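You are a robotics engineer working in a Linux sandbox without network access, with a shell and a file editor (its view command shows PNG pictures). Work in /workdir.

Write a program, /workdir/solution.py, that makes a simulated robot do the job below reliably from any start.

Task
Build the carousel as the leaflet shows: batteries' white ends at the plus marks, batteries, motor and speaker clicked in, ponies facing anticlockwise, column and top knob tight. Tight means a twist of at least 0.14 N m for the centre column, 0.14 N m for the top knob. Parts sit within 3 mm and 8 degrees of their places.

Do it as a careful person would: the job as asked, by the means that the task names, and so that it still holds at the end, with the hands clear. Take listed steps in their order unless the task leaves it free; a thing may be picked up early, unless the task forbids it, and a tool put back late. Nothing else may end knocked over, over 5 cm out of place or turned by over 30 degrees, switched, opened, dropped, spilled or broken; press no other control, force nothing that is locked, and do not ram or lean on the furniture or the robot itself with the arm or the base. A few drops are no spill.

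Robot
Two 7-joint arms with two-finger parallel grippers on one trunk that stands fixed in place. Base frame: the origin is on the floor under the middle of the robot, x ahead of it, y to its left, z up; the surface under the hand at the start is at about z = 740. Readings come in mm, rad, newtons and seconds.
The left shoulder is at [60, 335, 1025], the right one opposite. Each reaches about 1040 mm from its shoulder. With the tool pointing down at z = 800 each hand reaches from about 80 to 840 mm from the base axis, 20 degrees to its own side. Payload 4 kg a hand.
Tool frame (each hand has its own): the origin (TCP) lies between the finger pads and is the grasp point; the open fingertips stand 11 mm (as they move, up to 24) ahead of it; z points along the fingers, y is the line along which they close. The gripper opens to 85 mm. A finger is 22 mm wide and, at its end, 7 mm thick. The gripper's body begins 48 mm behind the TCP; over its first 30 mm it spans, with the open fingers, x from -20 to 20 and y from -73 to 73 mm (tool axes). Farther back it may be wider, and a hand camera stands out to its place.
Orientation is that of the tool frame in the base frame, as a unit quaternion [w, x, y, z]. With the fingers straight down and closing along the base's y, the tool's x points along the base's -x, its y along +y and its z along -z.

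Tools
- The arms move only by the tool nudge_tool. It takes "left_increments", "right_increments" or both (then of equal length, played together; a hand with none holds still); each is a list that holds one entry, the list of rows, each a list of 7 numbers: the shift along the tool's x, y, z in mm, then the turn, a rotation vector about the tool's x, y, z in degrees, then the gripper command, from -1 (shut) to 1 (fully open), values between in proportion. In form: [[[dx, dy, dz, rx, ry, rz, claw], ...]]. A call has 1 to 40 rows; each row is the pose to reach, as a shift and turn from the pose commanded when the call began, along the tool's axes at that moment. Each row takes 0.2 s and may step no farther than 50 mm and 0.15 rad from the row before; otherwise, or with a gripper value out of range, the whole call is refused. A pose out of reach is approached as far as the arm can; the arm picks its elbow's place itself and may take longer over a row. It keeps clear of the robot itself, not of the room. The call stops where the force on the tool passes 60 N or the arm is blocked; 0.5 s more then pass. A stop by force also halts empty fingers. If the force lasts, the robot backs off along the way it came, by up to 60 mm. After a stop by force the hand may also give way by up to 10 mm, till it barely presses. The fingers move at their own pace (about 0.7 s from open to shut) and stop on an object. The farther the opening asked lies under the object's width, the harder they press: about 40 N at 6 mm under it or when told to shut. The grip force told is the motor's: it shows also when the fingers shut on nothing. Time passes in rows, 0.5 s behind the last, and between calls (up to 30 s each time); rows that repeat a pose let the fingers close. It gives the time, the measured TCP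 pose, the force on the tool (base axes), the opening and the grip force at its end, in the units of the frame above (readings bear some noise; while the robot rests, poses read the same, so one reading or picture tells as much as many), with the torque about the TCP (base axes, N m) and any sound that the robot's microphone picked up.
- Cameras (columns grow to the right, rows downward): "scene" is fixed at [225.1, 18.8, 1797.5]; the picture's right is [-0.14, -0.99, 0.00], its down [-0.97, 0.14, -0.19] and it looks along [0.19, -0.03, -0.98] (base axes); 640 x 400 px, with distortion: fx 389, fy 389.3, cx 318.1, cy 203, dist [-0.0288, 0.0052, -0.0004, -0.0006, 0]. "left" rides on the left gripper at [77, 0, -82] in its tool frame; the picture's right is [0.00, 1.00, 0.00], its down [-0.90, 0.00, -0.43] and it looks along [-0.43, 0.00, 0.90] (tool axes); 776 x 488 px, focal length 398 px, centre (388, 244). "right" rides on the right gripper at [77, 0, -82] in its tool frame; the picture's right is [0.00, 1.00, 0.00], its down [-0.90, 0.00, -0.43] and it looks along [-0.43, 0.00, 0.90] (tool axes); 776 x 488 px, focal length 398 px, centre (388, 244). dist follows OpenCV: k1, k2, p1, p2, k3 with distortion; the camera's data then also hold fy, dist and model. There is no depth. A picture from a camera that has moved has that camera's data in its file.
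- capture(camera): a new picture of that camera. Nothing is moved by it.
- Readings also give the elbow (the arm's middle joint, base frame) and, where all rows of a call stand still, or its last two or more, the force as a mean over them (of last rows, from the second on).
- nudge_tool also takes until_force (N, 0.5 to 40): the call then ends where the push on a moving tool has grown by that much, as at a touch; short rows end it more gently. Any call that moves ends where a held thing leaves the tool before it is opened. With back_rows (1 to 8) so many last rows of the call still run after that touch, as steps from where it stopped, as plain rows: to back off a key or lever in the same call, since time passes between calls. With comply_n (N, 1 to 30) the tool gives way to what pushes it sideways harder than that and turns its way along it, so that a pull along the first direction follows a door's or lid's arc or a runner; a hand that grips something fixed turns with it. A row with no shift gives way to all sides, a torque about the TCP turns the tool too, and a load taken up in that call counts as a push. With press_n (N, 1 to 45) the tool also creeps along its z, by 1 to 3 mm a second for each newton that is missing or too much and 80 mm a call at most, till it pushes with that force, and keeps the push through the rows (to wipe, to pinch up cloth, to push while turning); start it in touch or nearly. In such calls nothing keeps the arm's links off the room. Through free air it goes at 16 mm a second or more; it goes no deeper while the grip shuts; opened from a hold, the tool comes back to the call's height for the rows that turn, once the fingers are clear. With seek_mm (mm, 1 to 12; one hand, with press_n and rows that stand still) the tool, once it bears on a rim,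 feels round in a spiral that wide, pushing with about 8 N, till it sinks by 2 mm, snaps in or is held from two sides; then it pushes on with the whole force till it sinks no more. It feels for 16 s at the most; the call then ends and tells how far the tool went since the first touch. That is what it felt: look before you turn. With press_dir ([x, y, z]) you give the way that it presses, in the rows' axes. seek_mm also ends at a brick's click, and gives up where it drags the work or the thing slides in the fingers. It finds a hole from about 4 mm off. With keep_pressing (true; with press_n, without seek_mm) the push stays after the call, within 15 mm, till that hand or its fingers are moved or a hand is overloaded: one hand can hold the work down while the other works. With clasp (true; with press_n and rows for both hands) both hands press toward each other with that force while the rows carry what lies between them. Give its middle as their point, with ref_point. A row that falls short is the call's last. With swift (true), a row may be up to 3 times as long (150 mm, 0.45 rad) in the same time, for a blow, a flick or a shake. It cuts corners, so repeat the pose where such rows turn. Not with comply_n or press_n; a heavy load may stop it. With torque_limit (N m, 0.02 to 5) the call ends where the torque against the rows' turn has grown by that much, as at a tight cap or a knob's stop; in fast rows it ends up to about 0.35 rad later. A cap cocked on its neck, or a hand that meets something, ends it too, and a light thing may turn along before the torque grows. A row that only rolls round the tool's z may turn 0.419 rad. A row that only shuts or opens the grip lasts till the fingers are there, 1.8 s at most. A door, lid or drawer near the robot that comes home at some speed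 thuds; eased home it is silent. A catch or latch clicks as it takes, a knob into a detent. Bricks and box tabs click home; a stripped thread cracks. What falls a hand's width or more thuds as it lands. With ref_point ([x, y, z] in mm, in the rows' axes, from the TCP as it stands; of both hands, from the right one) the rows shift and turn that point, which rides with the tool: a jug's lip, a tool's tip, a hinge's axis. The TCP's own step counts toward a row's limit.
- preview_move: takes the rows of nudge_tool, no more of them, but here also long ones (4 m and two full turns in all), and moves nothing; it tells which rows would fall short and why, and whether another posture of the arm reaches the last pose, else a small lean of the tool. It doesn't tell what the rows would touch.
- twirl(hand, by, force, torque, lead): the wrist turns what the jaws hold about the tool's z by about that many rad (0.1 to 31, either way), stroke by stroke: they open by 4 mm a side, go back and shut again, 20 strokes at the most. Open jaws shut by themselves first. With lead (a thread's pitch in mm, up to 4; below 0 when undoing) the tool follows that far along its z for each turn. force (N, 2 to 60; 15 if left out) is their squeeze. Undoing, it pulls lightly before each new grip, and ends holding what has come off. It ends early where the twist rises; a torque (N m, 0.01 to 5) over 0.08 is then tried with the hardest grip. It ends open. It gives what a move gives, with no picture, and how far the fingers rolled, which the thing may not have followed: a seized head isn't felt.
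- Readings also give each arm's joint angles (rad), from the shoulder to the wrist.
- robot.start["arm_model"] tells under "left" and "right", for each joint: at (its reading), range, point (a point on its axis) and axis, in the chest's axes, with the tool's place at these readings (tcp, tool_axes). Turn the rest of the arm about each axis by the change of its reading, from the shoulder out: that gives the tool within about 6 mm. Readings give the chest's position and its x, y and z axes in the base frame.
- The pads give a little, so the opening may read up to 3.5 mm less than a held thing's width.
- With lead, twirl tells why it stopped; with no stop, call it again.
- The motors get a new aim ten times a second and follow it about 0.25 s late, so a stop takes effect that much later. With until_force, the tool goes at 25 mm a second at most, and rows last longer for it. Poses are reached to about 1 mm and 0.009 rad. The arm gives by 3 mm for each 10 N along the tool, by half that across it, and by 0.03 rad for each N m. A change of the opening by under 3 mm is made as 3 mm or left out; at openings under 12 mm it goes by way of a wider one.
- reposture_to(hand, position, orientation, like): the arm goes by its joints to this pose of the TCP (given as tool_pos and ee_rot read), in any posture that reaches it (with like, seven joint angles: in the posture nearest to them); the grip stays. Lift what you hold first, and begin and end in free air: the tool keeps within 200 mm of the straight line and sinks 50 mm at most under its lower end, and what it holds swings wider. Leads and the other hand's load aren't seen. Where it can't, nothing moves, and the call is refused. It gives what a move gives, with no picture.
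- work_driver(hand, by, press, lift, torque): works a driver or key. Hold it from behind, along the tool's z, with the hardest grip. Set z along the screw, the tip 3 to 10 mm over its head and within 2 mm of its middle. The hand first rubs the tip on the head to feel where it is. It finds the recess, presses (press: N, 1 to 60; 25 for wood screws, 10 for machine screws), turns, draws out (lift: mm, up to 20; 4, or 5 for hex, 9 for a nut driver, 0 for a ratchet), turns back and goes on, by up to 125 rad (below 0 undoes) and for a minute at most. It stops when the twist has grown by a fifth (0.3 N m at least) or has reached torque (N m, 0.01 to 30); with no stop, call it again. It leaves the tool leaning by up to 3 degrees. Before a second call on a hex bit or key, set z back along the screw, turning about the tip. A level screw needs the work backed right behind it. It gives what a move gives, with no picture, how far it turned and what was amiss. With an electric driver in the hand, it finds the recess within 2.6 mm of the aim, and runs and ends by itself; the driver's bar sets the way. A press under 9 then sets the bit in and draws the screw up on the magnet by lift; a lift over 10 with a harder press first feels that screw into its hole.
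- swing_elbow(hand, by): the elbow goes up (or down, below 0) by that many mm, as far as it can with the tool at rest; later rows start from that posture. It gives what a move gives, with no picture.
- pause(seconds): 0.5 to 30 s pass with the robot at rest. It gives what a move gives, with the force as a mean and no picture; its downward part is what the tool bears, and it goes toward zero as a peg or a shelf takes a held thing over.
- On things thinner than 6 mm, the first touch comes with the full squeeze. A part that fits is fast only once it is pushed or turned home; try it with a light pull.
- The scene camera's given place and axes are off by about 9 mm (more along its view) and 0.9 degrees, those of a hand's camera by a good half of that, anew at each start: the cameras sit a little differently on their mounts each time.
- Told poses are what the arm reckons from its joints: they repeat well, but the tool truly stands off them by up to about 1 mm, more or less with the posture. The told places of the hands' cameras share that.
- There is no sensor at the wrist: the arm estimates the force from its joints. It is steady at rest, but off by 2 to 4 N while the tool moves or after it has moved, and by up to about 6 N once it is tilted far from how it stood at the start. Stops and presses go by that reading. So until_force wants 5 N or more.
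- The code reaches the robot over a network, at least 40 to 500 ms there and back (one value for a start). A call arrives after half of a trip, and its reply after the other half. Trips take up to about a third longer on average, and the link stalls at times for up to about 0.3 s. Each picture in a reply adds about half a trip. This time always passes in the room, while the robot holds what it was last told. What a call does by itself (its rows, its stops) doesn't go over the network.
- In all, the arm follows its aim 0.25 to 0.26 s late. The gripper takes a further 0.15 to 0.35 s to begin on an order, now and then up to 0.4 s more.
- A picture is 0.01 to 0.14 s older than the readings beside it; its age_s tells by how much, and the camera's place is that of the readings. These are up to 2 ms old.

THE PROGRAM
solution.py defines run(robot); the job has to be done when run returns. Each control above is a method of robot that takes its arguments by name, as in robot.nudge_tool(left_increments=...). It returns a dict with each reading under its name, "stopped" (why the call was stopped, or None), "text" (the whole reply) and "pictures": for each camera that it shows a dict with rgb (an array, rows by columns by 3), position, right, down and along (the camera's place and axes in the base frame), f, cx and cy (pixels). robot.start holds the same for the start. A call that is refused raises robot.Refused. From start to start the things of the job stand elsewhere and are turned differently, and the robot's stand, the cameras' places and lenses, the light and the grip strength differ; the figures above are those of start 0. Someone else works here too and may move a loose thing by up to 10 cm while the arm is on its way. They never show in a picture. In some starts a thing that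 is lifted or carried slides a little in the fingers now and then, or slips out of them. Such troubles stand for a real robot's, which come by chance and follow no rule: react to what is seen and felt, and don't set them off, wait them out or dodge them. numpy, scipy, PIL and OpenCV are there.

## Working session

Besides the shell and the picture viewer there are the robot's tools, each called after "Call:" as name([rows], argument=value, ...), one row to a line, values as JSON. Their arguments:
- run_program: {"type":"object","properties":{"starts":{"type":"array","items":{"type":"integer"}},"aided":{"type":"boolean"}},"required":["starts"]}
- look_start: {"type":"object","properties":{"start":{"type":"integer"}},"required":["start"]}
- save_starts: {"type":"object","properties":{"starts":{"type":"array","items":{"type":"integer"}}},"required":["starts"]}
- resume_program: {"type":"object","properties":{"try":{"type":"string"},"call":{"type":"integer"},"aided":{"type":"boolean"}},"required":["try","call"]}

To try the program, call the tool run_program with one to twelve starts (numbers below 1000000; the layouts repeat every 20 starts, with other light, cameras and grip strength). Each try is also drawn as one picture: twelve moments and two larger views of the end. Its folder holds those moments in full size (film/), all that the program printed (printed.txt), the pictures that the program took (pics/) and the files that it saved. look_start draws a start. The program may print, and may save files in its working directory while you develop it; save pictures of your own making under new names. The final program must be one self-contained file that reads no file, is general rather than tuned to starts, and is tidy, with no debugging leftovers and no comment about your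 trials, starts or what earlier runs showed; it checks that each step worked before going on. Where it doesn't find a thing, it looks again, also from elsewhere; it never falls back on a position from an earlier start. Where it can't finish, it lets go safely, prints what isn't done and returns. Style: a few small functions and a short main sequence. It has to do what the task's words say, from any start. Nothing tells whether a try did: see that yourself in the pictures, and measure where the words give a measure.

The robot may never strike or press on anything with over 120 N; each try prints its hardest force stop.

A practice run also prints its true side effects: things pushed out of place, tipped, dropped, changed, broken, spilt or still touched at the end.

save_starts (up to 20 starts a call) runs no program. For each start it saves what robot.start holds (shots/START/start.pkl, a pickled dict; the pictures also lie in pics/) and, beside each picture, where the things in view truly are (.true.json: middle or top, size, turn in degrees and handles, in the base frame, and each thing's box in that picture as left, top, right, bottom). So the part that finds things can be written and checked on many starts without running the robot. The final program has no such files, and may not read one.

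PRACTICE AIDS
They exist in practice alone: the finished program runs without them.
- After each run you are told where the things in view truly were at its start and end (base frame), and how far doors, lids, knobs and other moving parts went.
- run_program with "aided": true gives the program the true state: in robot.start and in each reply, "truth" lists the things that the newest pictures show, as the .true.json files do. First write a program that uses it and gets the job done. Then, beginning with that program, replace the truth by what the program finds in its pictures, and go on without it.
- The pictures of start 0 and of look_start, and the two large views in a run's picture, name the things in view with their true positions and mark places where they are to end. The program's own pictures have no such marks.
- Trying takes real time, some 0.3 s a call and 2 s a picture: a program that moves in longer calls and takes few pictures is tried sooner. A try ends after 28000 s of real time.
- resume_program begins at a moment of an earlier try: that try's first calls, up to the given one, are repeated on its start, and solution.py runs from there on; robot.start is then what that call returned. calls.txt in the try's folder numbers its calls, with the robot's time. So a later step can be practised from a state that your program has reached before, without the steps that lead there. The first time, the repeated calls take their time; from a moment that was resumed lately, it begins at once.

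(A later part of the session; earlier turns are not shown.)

Call:
run_program(starts=[61,62,64,67,71,40], aided=true)

```text
start 61: the program ran to its end; ended at 1570 s after 430 calls; force stops 0; side effects: none; picture: runs/032_start61/film.png
truly, at the start (base frame, mm): carousel base middle [625.0, 18.0, 768.0], turned -85.0 degrees; crown gear middle [476.0, 26.0, 748.0], turned -24.0 degrees; turntable middle [667.0, 215.0, 748.0], turned 76.0 degrees; pony middle [403.0, 296.0, 787.0], turned -54.0 degrees; pony middle [441.0, 243.0, 787.0], turned -54.0 degrees; pony middle [480.0, 189.0, 787.0], turned -54.0 degrees; pony middle [443.0, 325.0, 787.0], turned -54.0 degrees; pony middle [482.0, 272.0, 787.0], turned -54.0 degrees; pony middle [521.0, 219.0, 787.0], turned -54.0 degrees; striped canopy middle [650.0, -197.0, 760.0], turned -99.0 degrees; collar middle [490.0, -68.0, 744.0], turned 60.0 degrees; battery middle [481.0, -344.0, 747.0], turned 27.0 degrees; battery middle [504.0, -262.0, 747.0], turned -17.0 degrees; carousel motor middle [482.0, 94.0, 747.0], turned -47.0 degrees; speaker middle [429.0, 94.0, 746.0], turned 80.0 degrees; centre column middle [668.0, -349.0, 801.0], turned -56.0 degrees
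truly, at the end (base frame, mm): carousel base middle [643.0, 46.0, 768.0], turned -92.0 degrees; crown gear middle [476.0, 26.0, 748.0], turned -24.0 degrees; turntable middle [667.0, 215.0, 748.0], turned 76.0 degrees; pony middle [403.0, 296.0, 787.0], turned -54.0 degrees; pony middle [441.0, 243.0, 787.0], turned -54.0 degrees; pony middle [480.0, 189.0, 787.0], turned -54.0 degrees; pony middle [443.0, 325.0, 787.0], turned -54.0 degrees; pony middle [482.0, 272.0, 787.0], turned -54.0 degrees; pony middle [521.0, 219.0, 787.0], turned -54.0 degrees; striped canopy middle [650.0, -197.0, 760.0], turned -99.0 degrees; collar middle [490.0, -68.0, 744.0], turned 60.0 degrees; battery middle [481.0, -344.0, 747.0], turned 27.0 degrees; battery middle [629.0, 110.0, 751.0], turned -75.0 degrees; carousel motor middle [482.0, 94.0, 747.0], turned -47.0 degrees; speaker middle [429.0, 94.0, 746.0], turned 80.0 degrees; centre column middle [668.0, -349.0, 801.0], turned -56.0 degrees
52 Trouble: the battery slipped out of the fingers.
76 Trouble: the fingers met something beside the battery.
96 Trouble: the fingers met something beside the battery.
119 Trouble: the fingers met something beside the battery.
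139 Trouble: the fingers met something beside the battery.
160 Trouble: the fingers met something beside the battery.
181 Trouble: the fingers met something beside the battery.
201 Trouble: the fingers met something beside the battery.
221 Trouble: the fingers met something beside the battery.
221 STEP FAILED 9 tries did not work
241 Trouble: the fingers met something beside the battery.
261 Trouble: the fingers met something beside the battery.
281 Trouble: the fingers met something beside the battery.
301 Trouble: the fingers met something beside the battery.
340 Trouble: the fingers met something beside the battery.
363 Trouble: the fingers met something beside the battery.
385 Trouble: the fingers met something beside the battery.
405 Trouble: the fingers met something beside the battery.
426 Trouble: the fingers met something beside the battery.
426 STEP FAILED 9 tries did not work
426 Giving up, as 9 tries did not work. Not done: battery, speaker, motor, crown gear, turntable, centre column, pony, pony, pony, pony, pony, pony, canopy, collar, top knob.

start 62: the program ran to its end; ended at 1766 s after 734 calls; force stops 2, the hardest at 63 N; side effects: ca column is still touched; picture: runs/032_start62/film.png
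truly, at the start (base frame, mm): carousel base middle [614.0, -86.0, 768.0], turned -92.0 degrees; crown gear middle [482.0, -496.0, 748.0], turned 129.0 degrees; turntable middle [642.0, 117.0, 748.0], turned 18.0 degrees; pony middle [453.0, 282.0, 787.0], turned -88.0 degrees; pony middle [455.0, 216.0, 787.0], turned -88.0 degrees; pony middle [458.0, 150.0, 787.0], turned -88.0 degrees; pony middle [503.0, 284.0, 787.0], turned -88.0 degrees; pony middle [505.0, 218.0, 787.0], turned -88.0 degrees; pony middle [508.0, 152.0, 787.0], turned -88.0 degrees; striped canopy middle [652.0, -278.0, 760.0], turned 175.0 degrees; collar middle [501.0, -415.0, 744.0], turned 83.0 degrees; battery middle [438.0, 69.0, 747.0], turned 85.0 degrees; battery middle [531.0, -287.0, 747.0], turned -13.0 degrees; carousel motor middle [385.0, -185.0, 747.0], turned 13.0 degrees; speaker middle [416.0, -98.0, 746.0], turned 41.0 degrees; centre column middle [539.0, -375.0, 801.0], turned -106.0 degrees
truly, at the end (base frame, mm): carousel base middle [662.0, 21.0, 768.0], turned -118.0 degrees; crown gear middle [662.0, 21.0, 762.0], turned 62.0 degrees; turntable middle [662.0, 21.0, 778.0], turned 2.0 degrees; pony middle [453.0, 282.0, 787.0], turned -88.0 degrees; pony middle [455.0, 216.0, 787.0], turned -88.0 degrees; pony middle [458.0, 150.0, 787.0], turned -88.0 degrees; pony middle [503.0, 284.0, 787.0], turned -88.0 degrees; pony middle [505.0, 218.0, 787.0], turned -88.0 degrees; pony middle [508.0, 152.0, 787.0], turned -88.0 degrees; striped canopy middle [652.0, -278.0, 760.0], turned 175.0 degrees; collar middle [501.0, -415.0, 744.0], turned 83.0 degrees; battery middle [682.0, 59.0, 755.0], turned -118.0 degrees; carousel motor middle [505.0, -156.0, 750.0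], turned 152.0 degrees; speaker middle [618.0, 45.0, 750.0], turned -21.0 degrees; centre column middle [662.0, 21.0, 851.0], turned -101.0 degrees; top knob middle [531.0, -219.0, 755.0], turned -160.0 degrees
otor is not where it was.
550 Trouble: the motor is not where it was.
550 STEP FAILED 9 tries did not work
562 Trouble: the crown gear slipped out of the fingers.
609 Trouble: the turntable slipped out of the fingers.
676 Trouble: the arm fell short of its goal.
677 Trouble: the centre column slipped out of the fingers.
710 Trouble: the turntable is not where it was.
711 Trouble: the arm fell short of its goal.
712 Trouble: the arm was stopped: stopped in row 6 (right hand): the arm was blocked; the commanded pose is now the measured one.
713 Trouble: the arm fell short of its goal.
714 Trouble: the arm fell short of its goal.
715 Trouble: the arm was stopped: stopped in row 5 (right hand): the arm was blocked; the commanded pose is now the measured one.
716 Trouble: the arm fell short of its goal.
716 STEP FAILED 9 tries did not work
716 Giving up, as 9 tries did not work. Not done: centre column, pony, pony, pony, pony, pony, pony, canopy, collar, top knob.
717 Trouble: the arm fell short of its goal.
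718 Trouble: the arm was stopped: stopped in row 5 (right hand): the arm was blocked; the commanded pose is now the measured one.
719 Trouble: the arm fell short of its goal.
720 Trouble: the arm was stopped: stopped in row 5 (right hand): the arm was blocked; the commanded pose is now the measured one.
721 Trouble: the arm fell short of its goal.
722 Trouble: the arm fell short of its goal.
723 Trouble: the arm was stopped: stopped in row 5 (right hand): the arm was blocked; the commanded pose is now the measured one.
724 Trouble: the arm fell short of its goal.
725 Trouble: the arm fell short of its goal.
725 STEP FAILED 9 tries did not work
726 Trouble: the arm was stopped: stopped in row 5 (right hand): the arm was blocked; the commanded pose is now the measured one.
727 Trouble: the arm fell short of its goal.
728 Trouble: the arm fell short of its goal.
729 Trouble: the arm was stopped: stopped in row 4 (right hand): the force on the tool passed its limit at 62 N (the readings are from after the stop); the commanded pose is now the measured one.
730 Trouble: the arm fell short of its goal.
731 Trouble: the arm fell short of its goal.
732 Trouble: the arm was stopped: stopped in row 4 (right hand): the force on the tool passed its limit at 63 N (the readings are from after the stop); the commanded pose is now the measured one.
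733 Trouble: the arm fell short of its goal.
734 Trouble: the arm fell short of its goal.
734 STEP FAILED 9 tries did not work

start 64: the program ran to its end; ended at 2051 s after 668 calls; force stops 0; side effects: none; picture: runs/032_start64/film.png
truly, at the start (base frame, mm): carousel base middle [587.0, 153.0, 768.0], turned -90.0 degrees; crown gear middle [420.0, -292.0, 748.0], turned 61.0 degrees; turntable middle [630.0, 425.0, 748.0], turned -141.0 degrees; pony middle [401.0, 461.0, 787.0], turned -112.0 degrees; pony middle [377.0, 400.0, 787.0], turned -112.0 degrees; pony middle [352.0, 338.0, 787.0], turned -112.0 degrees; pony middle [448.0, 442.0, 787.0], turned -112.0 degrees; pony middle [423.0, 381.0, 787.0], turned -112.0 degrees; pony middle [399.0, 320.0, 787.0], turned -112.0 degrees; striped canopy middle [615.0, -54.0, 760.0], turned 23.0 degrees; collar middle [360.0, 73.0, 744.0], turned 27.0 degrees; battery middle [357.0, 189.0, 747.0], turned -147.0 degrees; battery middle [474.0, 15.0, 747.0], turned -160.0 degrees; carousel motor middle [442.0, -67.0, 747.0], turned -116.0 degrees; speaker middle [426.0, 156.0, 746.0], turned -140.0 degrees; centre column middle [459.0, -149.0, 801.0], turned -71.0 degrees
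truly, at the end (base frame, mm): carousel base middle [591.0, 167.0, 768.0], turned -94.0 degrees; turntable middle [591.0, 167.0, 778.0], turned -154.0 degrees; pony middle [401.0, 461.0, 787.0], turned -112.0 degrees; pony middle [377.0, 400.0, 787.0], turned -112.0 degrees; pony middle [352.0, 338.0, 787.0], turned -112.0 degrees; pony middle [448.0, 442.0, 787.0], turned -112.0 degrees; pony middle [423.0, 381.0, 787.0], turned -112.0 degrees; pony middle [399.0, 320.0, 787.0], turned -112.0 degrees; striped canopy middle [615.0, -54.0, 760.0], turned 23.0 degrees; collar middle [360.0, 73.0, 744.0], turned 27.0 degrees; centre column middle [563.0, 145.0, 783.0], turned -176.0 degrees; top knob middle [346.0, -84.0, 755.0], turned -85.0 degrees; bridge plate middle [497.0, -495.0, 746.0], turned -93.0 degrees; pony stand middle [400.0, 391.0, 747.0], turned -112.0 degrees; green plug middle [527.0, 730.0, 747.0], turned -90.0 degrees; winch case middle [597.0, -490.0, 763.0], turned -88.0 degrees
69 Trouble: the battery slipped out of the fingers.
92 Trouble: the fingers met something beside the battery.
114 Trouble: the fingers met something beside the battery.
148 Trouble: the fingers met something beside the battery.
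172 Trouble: the fingers met something beside the battery.
206 Trouble: the fingers met something beside the battery.
229 Trouble: the fingers met something beside the battery.
310 Trouble: the speaker slipped out of the fingers.
366 Trouble: the motor slipped out of the fingers.
414 Trouble: the crown gear slipped out of the fingers.
461 Trouble: the turntable slipped out of the fingers.
504 Trouble: the centre column slipped out of the fingers.
525 Trouble: the fingers met something beside the centre column.
545 Trouble: the fingers met something beside the centre column.
565 Trouble: the fingers met something beside the centre column.
585 Trouble: the fingers met something beside the centre column.
605 Trouble: the fingers met something beside the centre column.
625 Trouble: the fingers met something beside the centre column.
645 Trouble: the fingers met something beside the centre column.
665 Trouble: the fingers met something beside the centre column.
665 STEP FAILED 9 tries did not work
665 Giving up, as 9 tries did not work. Not done: centre column, pony, pony, pony, pony, pony, pony, canopy, collar, top knob.

start 67: the program ran to its end; ended at 1590 s after 706 calls; force stops 0; side effects: none; picture: runs/032_start67/film.png
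truly, at the start (base frame, mm): carousel base middle [552.0, 90.0, 768.0], turned -90.0 degrees; crown gear middle [404.0, -225.0, 748.0], turned 62.0 degrees; turntable middle [663.0, 325.0, 748.0], turned -110.0 degrees; pony middle [408.0, 395.0, 787.0], turned -96.0 degrees; pony middle [401.0, 330.0, 787.0], turned -96.0 degrees; pony middle [393.0, 264.0, 787.0], turned -96.0 degrees; pony middle [457.0, 390.0, 787.0], turned -96.0 degrees; pony middle [450.0, 324.0, 787.0], turned -96.0 degrees; pony middle [443.0, 259.0, 787.0], turned -96.0 degrees; striped canopy middle [594.0, -84.0, 760.0], turned -91.0 degrees; collar middle [354.0, -120.0, 744.0], turned 147.0 degrees; battery middle [659.0, 36.0, 747.0], turned 179.0 degrees; battery middle [350.0, 167.0, 747.0], turned 103.0 degrees; carousel motor middle [399.0, 41.0, 747.0], turned 98.0 degrees; speaker middle [362.0, 117.0, 746.0], turned -51.0 degrees; centre column middle [535.0, -265.0, 801.0], turned -63.0 degrees
truly, at the end (base frame, mm): carousel base middle [553.0, 89.0, 768.0], turned -90.0 degrees; crown gear middle [404.0, -225.0, 748.0], turned 62.0 degrees; turntable middle [663.0, 325.0, 748.0], turned -110.0 degrees; pony middle [408.0, 395.0, 787.0], turned -96.0 degrees; pony middle [401.0, 330.0, 787.0], turned -96.0 degrees; pony middle [393.0, 264.0, 787.0], turned -96.0 degrees; pony middle [457.0, 390.0, 787.0], turned -96.0 degrees; pony middle [450.0, 324.0, 787.0], turned -96.0 degrees; pony middle [443.0, 259.0, 787.0], turned -96.0 degrees; striped canopy middle [594.0, -84.0, 760.0], turned -91.0 degrees; collar middle [354.0, -120.0, 744.0], turned 147.0 degrees; battery middle [553.0, 132.0, 755.0], turned -89.0 degrees; battery middle [553.0, 46.0, 755.0],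 turned -89.0 degrees; carousel motor middle [564.0, 28.0, 754.0], turned 74.0 degrees; speaker middle [455.0, 99.0, 754.0], turned -8.0 degrees; centre column middle [535.0, -265.0, 801.0], turned -63.0 degrees
50 Trouble: the battery slipped out of the fingers.
112 Trouble: the speaker slipped out of the fingers.
132 Trouble: the speaker is not where it was.
171 Trouble: the speaker is not where it was.
179 Trouble: the speaker is not where it was.
242 Trouble: the speaker is not where it was.
250 Trouble: the speaker is not where it was.
315 Trouble: the speaker is not where it was.
323 Trouble: the speaker is not where it was.
386 Trouble: the speaker is not where it was.
386 STEP FAILED 9 tries did not work
398 Trouble: the motor slipped out of the fingers.
418 Trouble: the motor is not where it was.
484 Trouble: the motor is not where it was.
492 Trouble: the motor is not where it was.
556 Trouble: the motor is not where it was.
564 Trouble: the motor is not where it was.
631 Trouble: the motor is not where it was.
639 Trouble: the motor is not where it was.
705 Trouble: the motor is not where it was.
705 STEP FAILED 9 tries did not work
705 Giving up, as 9 tries did not work. Not done: motor, crown gear, turntable, centre column, pony, pony, pony, pony, pony, pony, canopy, collar, top knob.

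start 71: the program ran to its end; ended at 3663 s after 1510 calls; force stops 0; side effects: none; picture: runs/032_start71/film.png
truly, at the start (base frame, mm): carousel base middle [515.0, -47.0, 768.0], turned -109.0 degrees; crown gear middle [396.0, -288.0, 748.0], turned -68.0 degrees; turntable middle [612.0, 247.0, 748.0], turned 136.0 degrees; pony middle [351.0, 257.0, 787.0], turned -91.0 degrees; pony middle [350.0, 191.0, 787.0], turned -91.0 degrees; pony middle [348.0, 125.0, 787.0], turned -91.0 degrees; pony middle [401.0, 256.0, 787.0], turned -91.0 degrees; pony middle [400.0, 190.0, 787.0], turned -91.0 degrees; pony middle [398.0, 124.0, 787.0], turned -91.0 degrees; striped canopy middle [546.0, -261.0, 760.0], turned -94.0 degrees; collar middle [511.0, -396.0, 744.0], turned 97.0 degrees; battery middle [324.0, -326.0, 747.0], turned -142.0 degrees; battery middle [400.0, -379.0, 747.0], turned -166.0 degrees; carousel motor middle [300.0, -47.0, 747.0], turned -67.0 degrees; speaker middle [375.0, -64.0, 746.0], turned -110.0 degrees; centre column middle [636.0, -403.0, 801.0], turned -93.0 degrees
truly, at the end (base frame, mm): carousel base middle [515.0, -45.0, 768.0], turned -109.0 degrees; turntable middle [515.0, -45.0, 778.0], turned 130.0 degrees; pony middle [533.0, 5.0, 816.0], turned 161.0 degrees; pony middle [497.0, -96.0, 816.0], turned -19.0 degrees; pony middle [550.0, -87.0, 816.0], turned 40.0 degrees; pony middle [568.0, -36.0, 816.0], turned 101.0 degrees; pony middle [480.0, -4.0, 816.0], turned -140.0 degrees; pony middle [462.0, -55.0, 816.0], turned -79.0 degrees; striped canopy middle [515.0, -45.0, 872.0], turned -50.0 degrees; collar middle [480.0, -264.0, 750.0], turned 30.0 degrees; battery middle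 [501.0, -86.0, 755.0], turned -109.0 degrees; carousel motor middle [542.0, -87.0, 754.0], turned 65.0 degrees; speaker middle [468.0, -29.0, 750.0], turned -160.0 degrees; centre column middle [515.0, -45.0, 847.0], turned 14.0 degrees; top knob middle [332.0, -266.0, 755.0], turned 167.0 degrees; green plug middle [477.0, 530.0, 747.0], turned -90.0 degrees
52 Trouble: the battery slipped out of the fingers.
119 Trouble: the speaker slipped out of the fingers.
164 Trouble: the motor slipped out of the fingers.
185 Trouble: the motor is not where it was.
249 Trouble: the motor is not where it was.
257 Trouble: the motor is not where it was.
322 Trouble: the motor is not where it was.
330 Trouble: the motor is not where it was.
394 Trouble: the motor is not where it was.
402 Trouble: the motor is not where it was.
468 Trouble: the motor is not where it was.
468 STEP FAILED 9 tries did not work
479 Trouble: the crown gear slipped out of the fingers.
527 Trouble: the turntable slipped out of the fingers.
572 Trouble: the centre column slipped out of the fingers.
704 Trouble: the pony slipped out of the fingers.
821 Trouble: the pony slipped out of the fingers.
876 Trouble: the pony slipped out of the fingers.
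962 Trouble: the pony slipped out of the fingers.
1106 Trouble: the canopy slipped out of the fingers.
1173 Trouble: the collar slipped out of the fingers.
1194 Trouble: the collar is not where it was.
1232 Trouble: the collar is not where it was.
1244 Trouble: the fingers missed the collar.
1265 Trouble: the collar is not where it was.
1365 Trouble: the fingers missed the collar.
1390 Trouble: the fingers missed the collar.
1411 Trouble: the collar is not where it was.
1501 Trouble: the collar did not go in.
1501 STEP FAILED 9 tries did not work
1501 Giving up, as 9 tries did not work. Not done: collar, top knob.

start 40: the program ran to its end; ended at 2557 s after 962 calls; force stops 0; side effects: none; picture: runs/032_start40/film.png
truly, at the start (base frame, mm): carousel base middle [552.0, -60.0, 768.0], turned -90.0 degrees; crown gear middle [448.0, -318.0, 748.0], turned -99.0 degrees; turntable middle [569.0, 299.0, 748.0], turned 47.0 degrees; pony middle [342.0, 152.0, 787.0], turned -90.0 degrees; pony middle [342.0, 86.0, 787.0], turned -90.0 degrees; pony middle [341.0, 20.0, 787.0], turned -90.0 degrees; pony middle [392.0, 152.0, 787.0], turned -90.0 degrees; pony middle [392.0, 86.0, 787.0], turned -90.0 degrees; pony middle [391.0, 20.0, 787.0], turned -90.0 degrees; striped canopy middle [635.0, -257.0, 760.0], turned 4.0 degrees; collar middle [522.0, -263.0, 744.0], turned -144.0 degrees; battery middle [472.0, -379.0, 747.0], turned 91.0 degrees; battery middle [478.0, -187.0, 747.0], turned 169.0 degrees; carousel motor middle [396.0, -77.0, 747.0], turned -140.0 degrees; speaker middle [608.0, 78.0, 746.0], turned 71.0 degrees; centre column middle [655.0, -382.0, 801.0], turned -74.0 degrees
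truly, at the end (base frame, mm): carousel base middle [556.0, -60.0, 768.0], turned -87.0 degrees; turntable middle [556.0, -59.0, 778.0], turned 93.0 degrees; pony middle [507.0, -38.0, 816.0], turned -117.0 degrees; pony middle [601.0, -30.0, 816.0], turned 124.0 degrees; pony middle [559.0, -113.0, 816.0], turned 3.0 degrees; pony middle [551.0, -6.0, 816.0], turned -177.0 degrees; pony middle [604.0, -84.0, 816.0], turned 63.0 degrees; pony middle [512.0, -91.0, 816.0], turned -57.0 degrees; striped canopy middle [556.0, -60.0, 872.0], turned 31.0 degrees; centre column middle [556.0, -60.0, 847.0], turned 45.0 degrees; top knob middle [556.0, -60.0, 915.0], turned 167.0 degrees; green plug middle [527.0, 530.0, 747.0], turned -90.0 degrees; bridge plate middle [497.0, -695.0, 746.0], turned -93.0 degrees; winch case middle [597.0, -690.0, 763.0], turned -88.0 degrees
51 Trouble: the battery slipped out of the fingers.
142 Trouble: the speaker slipped out of the fingers.
188 Trouble: the motor slipped out of the fingers.
234 Trouble: the crown gear slipped out of the fingers.
280 Trouble: the turntable slipped out of the fingers.
324 Trouble: the centre column slipped out of the fingers.
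413 Trouble: the pony slipped out of the fingers.
506 Trouble: the pony slipped out of the fingers.
574 Trouble: the pony slipped out of the fingers.
648 Trouble: the pony slipped out of the fingers.
736 Trouble: the canopy slipped out of the fingers.
762 Trouble: the canopy slipped out of the fingers.
810 Trouble: the collar slipped out of the fingers.
861 Trouble: the top knob slipped out of the fingers.
961 The carousel is built.
```

```bash
cd /workdir/dev && cat nt lg.py tc.py vn.py slips.py && ./nt 032_start61 40 120
```

```text
#!/bin/sh
awk -v a=$2 -v b=$3 '$1>=a && $1<=b' /workdir/runs/$1/notes.txt | uniq | grep -v "sight \|confirm\|hold " | sed 's/out of reach, approached as far as the arm can//; s/  */ /g; s/; the commanded.*//' | cut -c1-170; echo
import sys
from rl import *
L=rlog(sys.argv[1]); a,b=int(sys.argv[2]),int(sys.argv[3]); names=sys.argv[4].split(',') if len(sys.argv)>4 else []
for i,(n,kw,r) in enumerate(L):
    if i<a or i>b: continue
    if not isinstance(r,dict): print(i,n,r); continue
    tr=[(t['name'][:8],[int(x) for x in t['centre']],round(t['yaw']),t.get('tilt')) for t in r.get('truth',[]) if t['name'] in names]
    if 't' not in r or n=='capture': print(i,n,[p['file'].split('/')[-1] for p in r['pictures'].values()],tr); continue
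    s='right' if 'right_increments' in kw else 'left'
    rows=kw.get(s+'_increments',[[]])[0]
    print(i,s[0],len(rows),*[f'{k[:5]}={v}' for k,v in kw.items() if 'incr' not in k],'STOP' if r['stopped'] else '',np.array(r[s+'_tool_pos']),'j7',round(np.degrees(r[s+'_joint angles'][6])),'w',r[s+'_grip_width'],r[s+'_grasp_force'],'F',r[s+'_contact_force'],'M',r[s+'_moment'][2],*tr)
# tc.py run:call:name ... : crops round the true (tilted or named) thing in the 4 captures up to that call
from vn import *
ims=[]
for arg in sys.argv[1:]:
    run,c,name=arg.split(':'); L=rlog(run); N=notes(run); c=int(c)
    ns=[n for n in N if n[0].split()[1]=='round' and int(n[0].split()[0])>=c][:4]; V=[getview(L,n) for n in ns]
    ts=[t for n in ns for t in L[n[1]][2]['truth'] if name in t['name'] and 'stand' not in t['name']]
    t=max(ts,key=lambda t:t['tilt']); print(arg,ns[0][0],'| true',t['centre'],t['tilt'])
    for v in V[::int(os.environ.get('K',2))]:
        ims.append(label(crop(v,KINDS[ns[0][5]],ns[0][6] if norm(apply(ns[0][6],(0,0,KINDS[ns[0][5]].height/2))-t['centre'])<15 else pose(*t['centre']),'edges',int(os.environ.get('S',250))),arg[9:]))
show(ims,6)
# vn.py run [regex] : crops of the noted fits
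from tv import *
import re
KINDS={k.name:k for k in globals().values() if isinstance(k,Kind)}
def notes(run):
    f=open(f'/workdir/runs/{run}/notes.pkl','rb'); N=[]
    while True:
        try: N.append(pickle.load(f))
        except EOFError: return N
def getview(L,n):
    text,i,mount,mat,width,kind,T=n; p=list(L[i][2]['pictures'].values())[0]; p=dict(p,rgb=rgb(p))
    if 'B' not in L[0][1]: L[0][1]['B']=brackets(L)
    return mkview(types.SimpleNamespace(mount=mount,mat=mat,width=width),p,L[0][1]['B'][L[i][1]['camera']])
if __name__=='__main__':
    ims=[]; size=int(os.environ.get('S',250))
    for run in sys.argv[1].split(','):
        L=rlog(run)
        for n in notes(run):
            if re.search(sys.argv[2] if len(sys.argv)>2 else '',n[0]):
                ims.append(label(crop(getview(L,n),KINDS[n[5]],n[6],os.environ.get('W','edges'),size),n[0][:30]))
    show(ims[:36],1500//size)
from rl import *
import glob,os,re,sys
for d in sorted(glob.glob('/workdir/runs/'+sys.argv[1]+'_*')):
    run=os.path.basename(d)
    try: txt=open(d+'/notes.txt').read()
    except: continue
    M=re.findall(r'(\d+) PRINT Trouble: the (.*) slipped',txt)
    if not M: continue
    L=rlog(run)
    for c,name in M:
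        c=int(c); r=L[c][2]; s='left' if 'left_increments' in L[c][1] else 'right'
        if 'truth' not in r: print(run,c,name,'no truth'); continue
        p0=np.array(L[c-1][2].get(s+'_tool_pos',r[s+'_tool_pos'])); ts=[t for t in L[c-1][2]['truth'] if name in t['name'] and 'stand' not in t['name']]
        k=np.argmin([np.linalg.norm(np.array(t['centre'])-p0) for t in ts]); old=[t['centre'] for t in ts]
        new=[(t['centre'],t.get('tilt')) for t in L[c+8][2]['truth'] if name in t['name'] and 'stand' not in t['name'] and min(np.linalg.norm(np.array(old)-t['centre'],axis=1))>3]
        print(run,c,name,'from',ts[k]['centre'],'tool',p0,'->',r[s+'_tool_pos'],'ends',new)
 40 calib left turntable [-1.95 1.19 5.09 -0.17 0.12 0.03] 0.98
 40 found base 0.76 [625.39 17.21]
 40 found turntable 0.95 [666.98 214.26]
 40 found canopy 0.92 [ 651.15 -198.22]
 40 found pony 0.78 [444.36 326.91]
 40 found pony 0.77 [442.79 244.52]
 40 found pony 0.74 [481.35 190.88]
 40 found pony 0.74 [520.22 218.05]
 40 found pony 0.71 [482.1 273.12]
 40 found pony 0.70 [404.28 298.2 ]
 40 found centre column 0.91 [ 667.26 -348.06]
 40 found crown gear 0.86 [476.39 28.58]
 40 found battery 0.84 [ 502.02 -263.52]
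 40 found battery 0.78 [ 479.93 -345.7 ]
 40 found speaker 0.95 [429.24 93.2 ]
 40 found top knob 0.94 [ 425.98 -267.56]
 40 found collar 0.92 [490.39 -67.88]
 40 found motor 0.75 [488.7 99.31]
 40 found leaflet 0.91 [820.48 -38.53]
 40 found cell rest 0.93 [ 457.71 -145.1 ]
 40 found pony stand 0.81 [460.15 257.04]
 40 missing []
 40 plan battery right 1.38 True 14 [ 502. -264. 767. -0. 0. 62.] [621. 60. 775. -0. 0. -30.]
 49 gripped battery 14.10 29.0
 50 TESTDROP battery
 52 PRINT Trouble: the battery slipped out of the fingers.
 63 round battery 0.85 1.12 [603.19 78.73 743.67] 0.57
 63 plan battery left 108.26 True 14 [603. 79. 771. -0. 0. 48.] [621. 61. 775. -0. 0. 31.]
 73 round battery 0.84 1.09 [603.22 78.59 743.85] 0.29
 76 PRINT Trouble: the fingers met something beside the battery.
 85 round battery 0.86 1.12 [603.32 78.47 743.91] 0.36
 85 plan battery left 112.90 False 0.00 [594. 45. 771. 0. 0. 14.] [601. 69. 771. 0. 0. 11.]
 93 round battery 0.83 1.09 [603.34 78.51 743.89] 0.10
 96 PRINT Trouble: the fingers met something beside the battery.
 106 round battery 0.85 1.16 [606.15 85.23 744.12] 0.74
 106 plan battery left 119.85 True 14 [606. 85. 771. -0. 0. 45.] [621. 61. 775. -0. 0. 31.]
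 116 round battery 0.84 1.10 [606.1 85.14 743.82] 0.80
 119 PRINT Trouble: the fingers met something beside the battery.
```

```bash
cd /workdir/dev && S=350 K=1 python tc.py 032_start61:63:battery 032_start64:80:battery 032_start64:510:column 032_start67:120:speaker 032_start67:405:motor 032_start71:1180:collar; python lg.py 032_start61 70 100 battery | cut -c1-260
```

```text
032_start61:63:battery   63 round battery 0.85 1.12 [603.19  78.73 743.67] 0.57 | true [603.0, 79.0, 751.0] 48
032_start64:80:battery   89 round battery 0.74 0.95 [539.63  79.92 740.23] 0.81 | true [540.0, 80.0, 747.0] 71
032_start64:510:column  514 round centre column 0.72 1.05 [551.67  85.5  780.24] 86.68 | true [562.0, 146.0, 783.0] 87
032_start67:120:speaker  122 round speaker 0.18 0.33 [437.98 245.78 775.65] 3.75 | true [455.0, 99.0, 754.0] 90
032_start67:405:motor  408 round motor 0.26 0.34 [677.95 136.78 812.95] 3.50 | true [564.0, 28.0, 754.0] 101
032_start71:1180:collar 1183 round collar 0.42 0.64 [ 507.49 -349.31  737.2 ] 8.48 | true [503.0, -344.0, 750.0] 90
70 l 15  [612.9  81.9 889.7] j7 -33 w 80.4 0.0 F [-0.4, -0.7, -0.3] M -0.09 ('battery', [481, -344, 747], 27, 0) ('battery', [603, 79, 751], -67, 48)
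71 capture ['091_left.png'] [('battery', [481, -344, 747], 27, 0), ('battery', [603, 79, 751], -67, 48)]
72 l 15  [600.   88.1 890.2] j7 -113 w 80.4 0.1 F [0.5, 0.2, 0.1] M 0.06 ('battery', [481, -344, 747], 27, 0) ('battery', [603, 79, 751], -67, 48)
73 capture ['093_left.png'] [('battery', [481, -344, 747], 27, 0), ('battery', [603, 79, 751], -67, 48)]
74 l 1  [599.9  88.  890.3] j7 -113 w 20.4 0.1 F [0.5, 0.2, 0.0] M 0.04 ('battery', [481, -344, 747], 27, 0) ('battery', [603, 79, 751], -67, 48)
75 l 14  [602.4  78.8 798.2] j7 -35 w 20.4 0.1 F [-1.2, 0.0, 0.2] M 0.14 ('battery', [481, -344, 747], 27, 0) ('battery', [603, 79, 751], -67, 48)
76 l 7 until=10 STOP [603.4  77.7 790.1] j7 -35 w 20.8 0.3 F [-0.3, 0.0, 1.9] M 0.09 ('battery', [481, -344, 747], 27, 0) ('battery', [603, 79, 751], -67, 48)
77 l 2  [602.9  78.9 824.5] j7 -36 w 20.4 0.1 F [0.9, 0.1, -1.2] M -0.03 ('battery', [481, -344, 747], 27, 0) ('battery', [603, 79, 751], -67, 48)
78 l 26  [594.7  74.7 890.2] j7 122 w 80.0 0.1 F [0.3, 0.2, -0.5] M -0.03 ('battery', [481, -344, 747], 27, 0) ('battery', [603, 79, 751], -67, 48)
79 capture ['100_left.png'] [('battery', [481, -344, 747], 27, 0), ('battery', [603, 79, 751], -67, 48)]
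80 l 15  [605.9  69.5 889.7] j7 43 w 80.0 0.0 F [0.1, -0.1, -0.8] M -0.04 ('battery', [481, -344, 747], 27, 0) ('battery', [603, 79, 751], -67, 48)
81 capture ['103_left.png'] [('battery', [481, -344, 747], 27, 0), ('battery', [603, 79, 751], -67, 48)]
82 l 15  [612.7  81.7 890.2] j7 -36 w 80.0 0.0 F [-0.6, -0.8, -0.1] M 0.07 ('battery', [481, -344, 747], 27, 0) ('battery', [603, 79, 751], -67, 48)
83 capture ['105_left.png'] [('battery', [481, -344, 747], 27, 0), ('battery', [603, 79, 751], -67, 48)]
84 l 15  [599.9  88.1 889.4] j7 -115 w 80.0 0.1 F [-0.6, 0.0, -0.9] M -0.06 ('battery', [481, -344, 747], 27, 0) ('battery', [603, 79, 751], -67, 48)
85 capture ['107_left.png'] [('battery', [481, -344, 747], 27, 0), ('battery', [603, 79, 751], -67, 48)]
86 l 37  [593.7  75.2 890.3] j7 122 w 80.0 0.2 F [0.0, -0.9, 0.3] M 0.01 ('battery', [481, -344, 747], 27, 0) ('battery', [603, 79, 751], -67, 48)
87 capture ['110_left.png'] [('battery', [481, -344, 747], 27, 0), ('battery', [603, 79, 751], -67, 48)]
88 l 15  [607.1  69.6 889.9] j7 42 w 80.0 0.0 F [-0.1, -1.1, -0.7] M -0.11 ('battery', [481, -344, 747], 27, 0) ('battery', [603, 79, 751], -67, 48)
89 capture ['112_left.png'] [('battery', [481, -344, 747], 27, 0), ('battery', [603, 79, 751], -67, 48)]
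90 l 15  [612.4  81.1 889.8] j7 -36 w 80.0 0.1 F [1.0, -0.3, -0.1] M 0.13 ('battery', [481, -344, 747], 27, 0) ('battery', [603, 79, 751], -67, 48)
91 capture ['114_left.png'] [('battery', [481, -344, 747], 27, 0), ('battery', [603, 79, 751], -67, 48)]
92 l 15  [600.   88.  890.3] j7 -116 w 80.0 0.0 F [0.9, 0.7, -1.3] M 0.03 ('battery', [481, -344, 747], 27, 0) ('battery', [603, 79, 751], -67, 48)
93 capture ['116_left.png'] [('battery', [481, -344, 747], 27, 0), ('battery', [603, 79, 751], -67, 48)]
94 l 1  [600.   88.  890.5] j7 -116 w 0.0 21.8 F [0.9, 0.8, -1.4] M 0.03 ('battery', [481, -344, 747], 27, 0) ('battery', [603, 79, 751], -67, 48)
95 l 19  [594.   44.5 790.1] j7 -10 w 0.0 21.8 F [-0.8, -1.5, 0.7] M -0.07 ('battery', [481, -344, 747], 27, 0) ('battery', [603, 79, 751], -67, 48)
96 l 5 until=10 STOP [595.   44.  777.2] j7 -10 w 0.0 22.1 F [-0.3, -0.9, 0.6] M -0.01 ('battery', [481, -344, 747], 27, 0) ('battery', [603, 79, 751], -67, 47)
97 l 1  [594.8  43.4 777.7] j7 -10 w 12.8 0.0 F [-0.9, -2.5, 1.0] M -0.04 ('battery', [481, -344, 747], 27, 0) ('battery', [606, 84, 751], -69, 47)
98 l 2  [594.9  44.3 824.1] j7 -10 w 12.8 0.0 F [0.2, -0.3, 0.1] M -0.05 ('battery', [481, -344, 747], 27, 0) ('battery', [606, 85, 751], -69, 45)
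99 l 22  [593.8  75.1 890.5] j7 119 w 80.4 0.1 F [0.4, -0.4, -0.2] M -0.06 ('battery', [481, -344, 747], 27, 0) ('battery', [606, 85, 751], -69, 45)
100 capture ['124_left.png'] [('battery', [481, -344, 747], 27, 0), ('battery', [606, 85, 751], -69, 45)]
```

View /tmp/a.png

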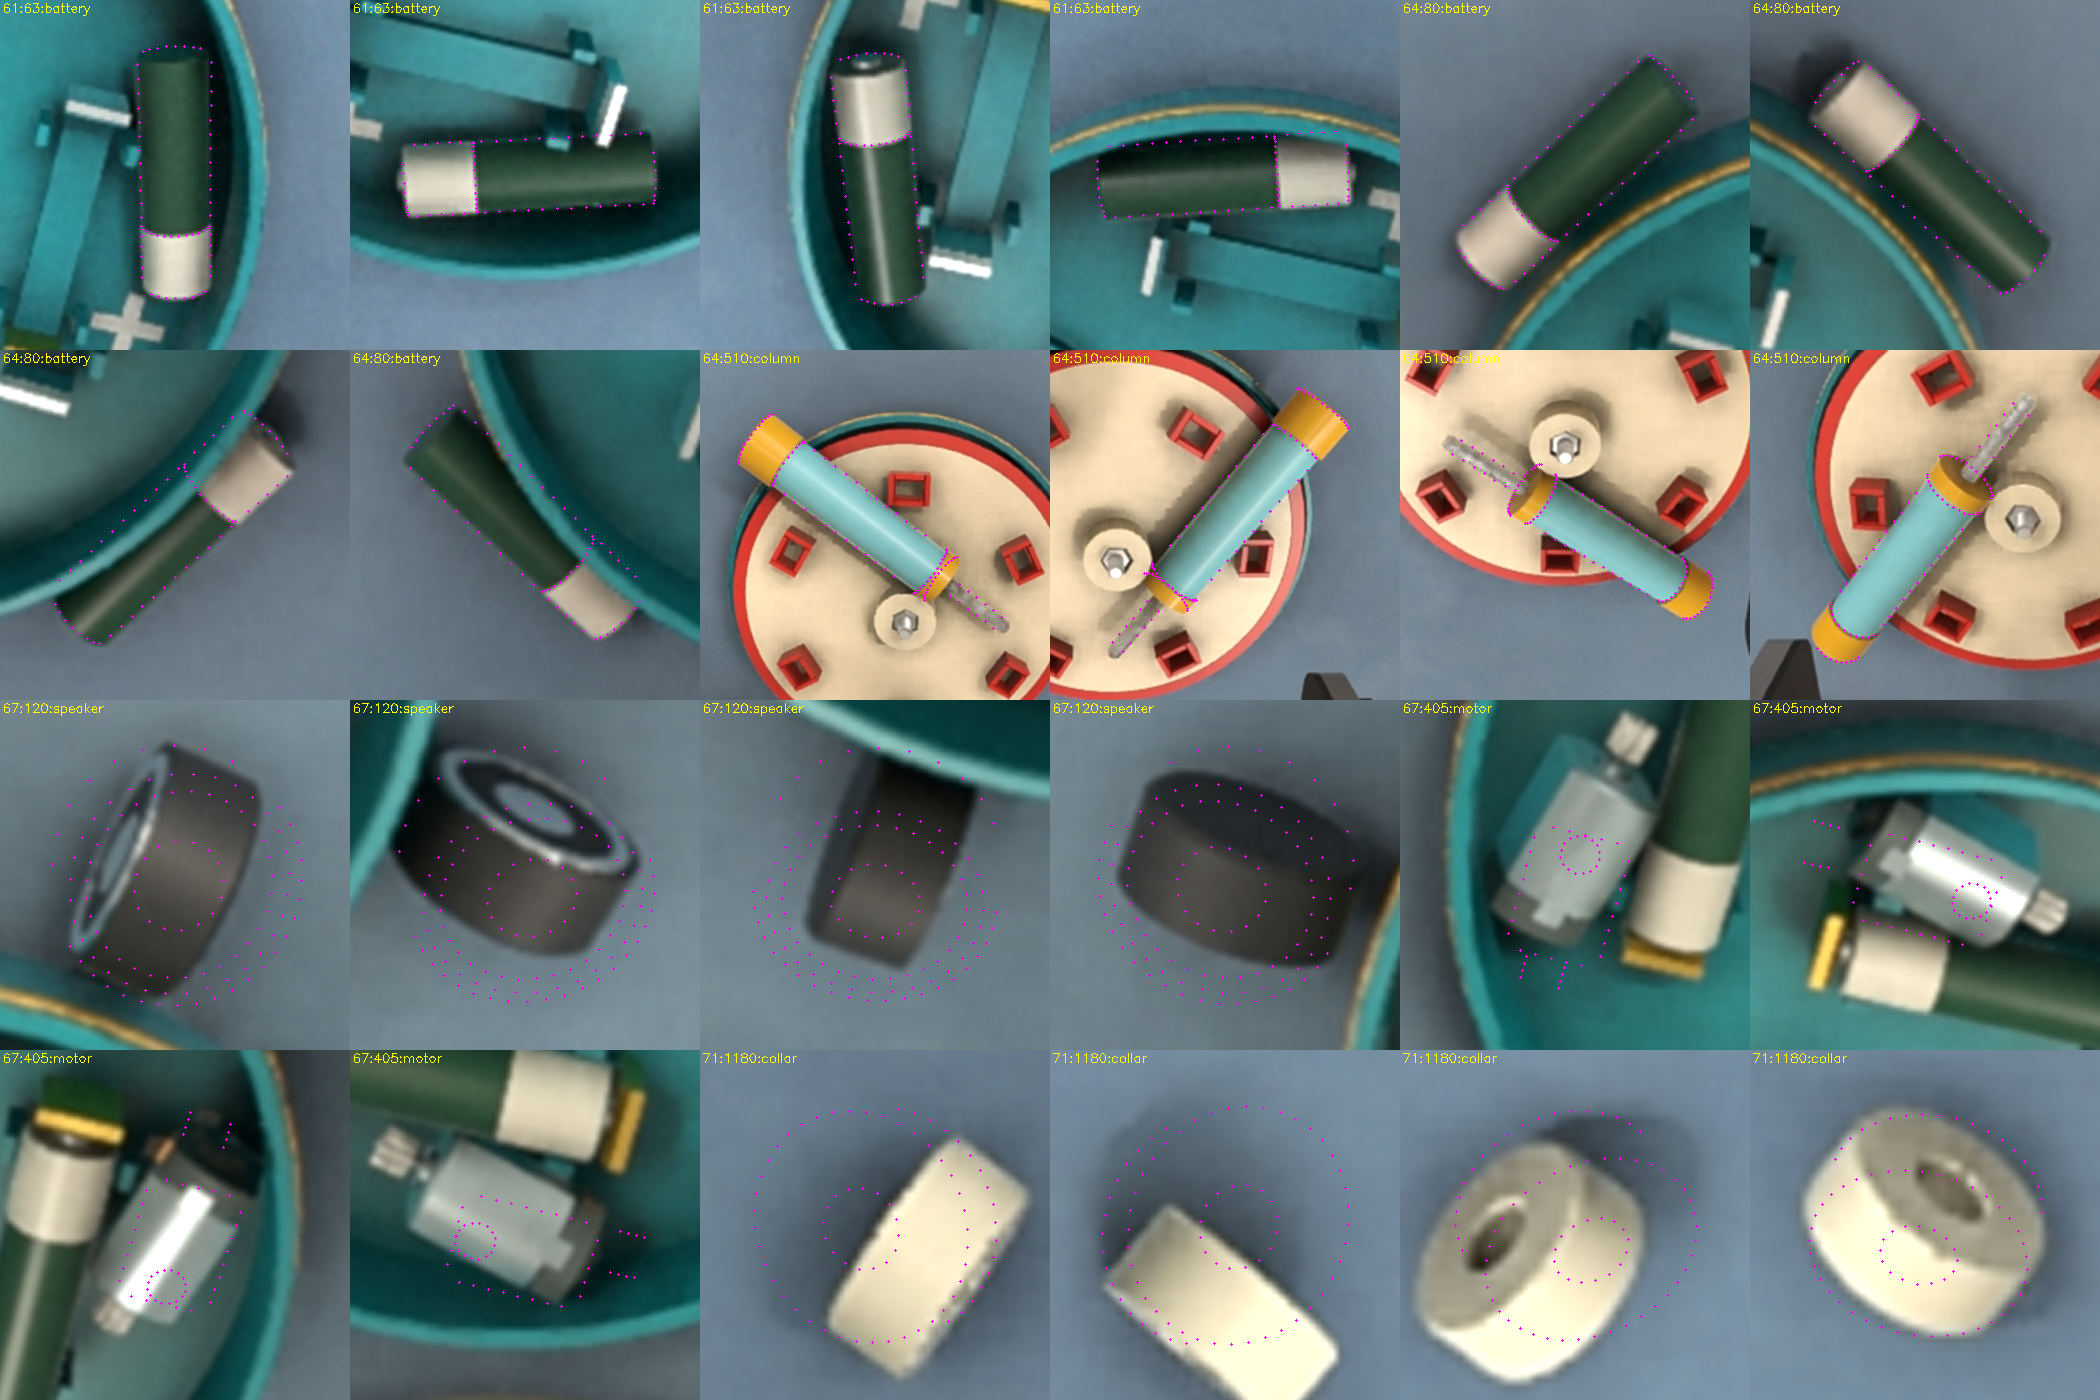

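```bash
cd /workdir/dev && ls ../runs | sed 's/_start/:/' | tr '\n' ' '; echo; for r in 015 016 017 018 019 020 021 022 023 024 025 026 027 028 029 030; do if ! grep -q TESTDROP ../runs/${r}_*/notes.txt 2>/dev/null; then python slips.py $r 2>&1 | cut -c1-220; fi; done
```

```text
002:0 003:0 004:0 005:0 006:0 007:0 008:0 008:2 009:20 009:21 009:22 009:23 009:24 009:25 009:26 009:27 009:28 009:29 010:1 011:1 011:3 012:1 012:3 013:1 013:3 014:3 015:1 015:3 016:1 016:2 016:3 016:4 017:3 018:3 019:3 020:0 020:2 020:4 020:5 020:6 020:7 024:11 024:154 024:8 025:0 025:10 025:13 025:154 025:18 025:5 025:6 025:9 026:12 026:15 026:18 026:9 027:46 027:49 027:50 027:53 027:54 027:56 028:54 029:49 030:105 030:40 030:48 030:49 030:57 030:59 031:61 031:62 031:63 031:64 031:67 031:71 032:40 032:61 032:62 032:64 032:67 032:71 
020_start0 337 pony from [341.0, 20.0, 787.0] tool [341.   20.1 837.4] -> [341.3, 19.8, 859.9] ends [([341.0, 15.0, 787.0], 8)]
020_start2 50 battery from [531.0, -288.0, 769.0] tool [ 531.7 -288.4  789.4] -> [532.3, -287.5, 837.7] ends [([526.0, -280.0, 747.0], 101)]
026_start15 101 battery from [360.0, 67.0, 818.0] tool [359.7  67.5 838.1] -> [474.4, 22.6, 838.0] ends [([465.0, 17.0, 747.0], 68)]
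027_start46 334 pony from [501.0, 386.0, 787.0] tool [501.5 385.3 837.4] -> [500.9, 385.0, 859.2] ends []
027_start54 422 top knob from [541.0, -264.0, 780.0] tool [ 541.1 -265.   792.2] -> [512.5, -179.1, 791.9] ends [([572.0, -238.0, 750.0], 104)]
030_start105 52 battery from [328.0, -249.0, 793.0] tool [ 327.9 -250.   812.6] -> [521.4, -27.5, 811.8] ends [([521.0, -33.0, 747.0], 156)]
030_start105 102 battery from [593.0, 147.0, 780.0] tool [594.4 147.2 790.6] -> [594.4, 147.2, 790.6] ends [([594.0, 147.0, 760.0], 17)]
030_start105 324 pony from [423.0, 417.0, 809.0] tool [424.2 417.9 859.8] -> [424.8, 418.3, 906.6] ends [([423.0, 417.0, 787.0], 0)]
030_start40 384 collar from [522.0, -262.0, 928.0] tool [ 522.2 -262.4  949.8] -> [497.8, -9.8, 952.5] ends [([128.0, -115.0, 50.0], 0)]
030_start49 335 pony from [454.0, 343.0, 787.0] tool [454.4 342.8 837.4] -> [454.5, 342.8, 860.0] ends []
030_start59 174 turntable from [601.0, 165.0, 819.0] tool [600.9 165.  842.1] -> [612.8, 46.4, 842.3] ends [([610.0, 81.0, 766.0], 14)]
```

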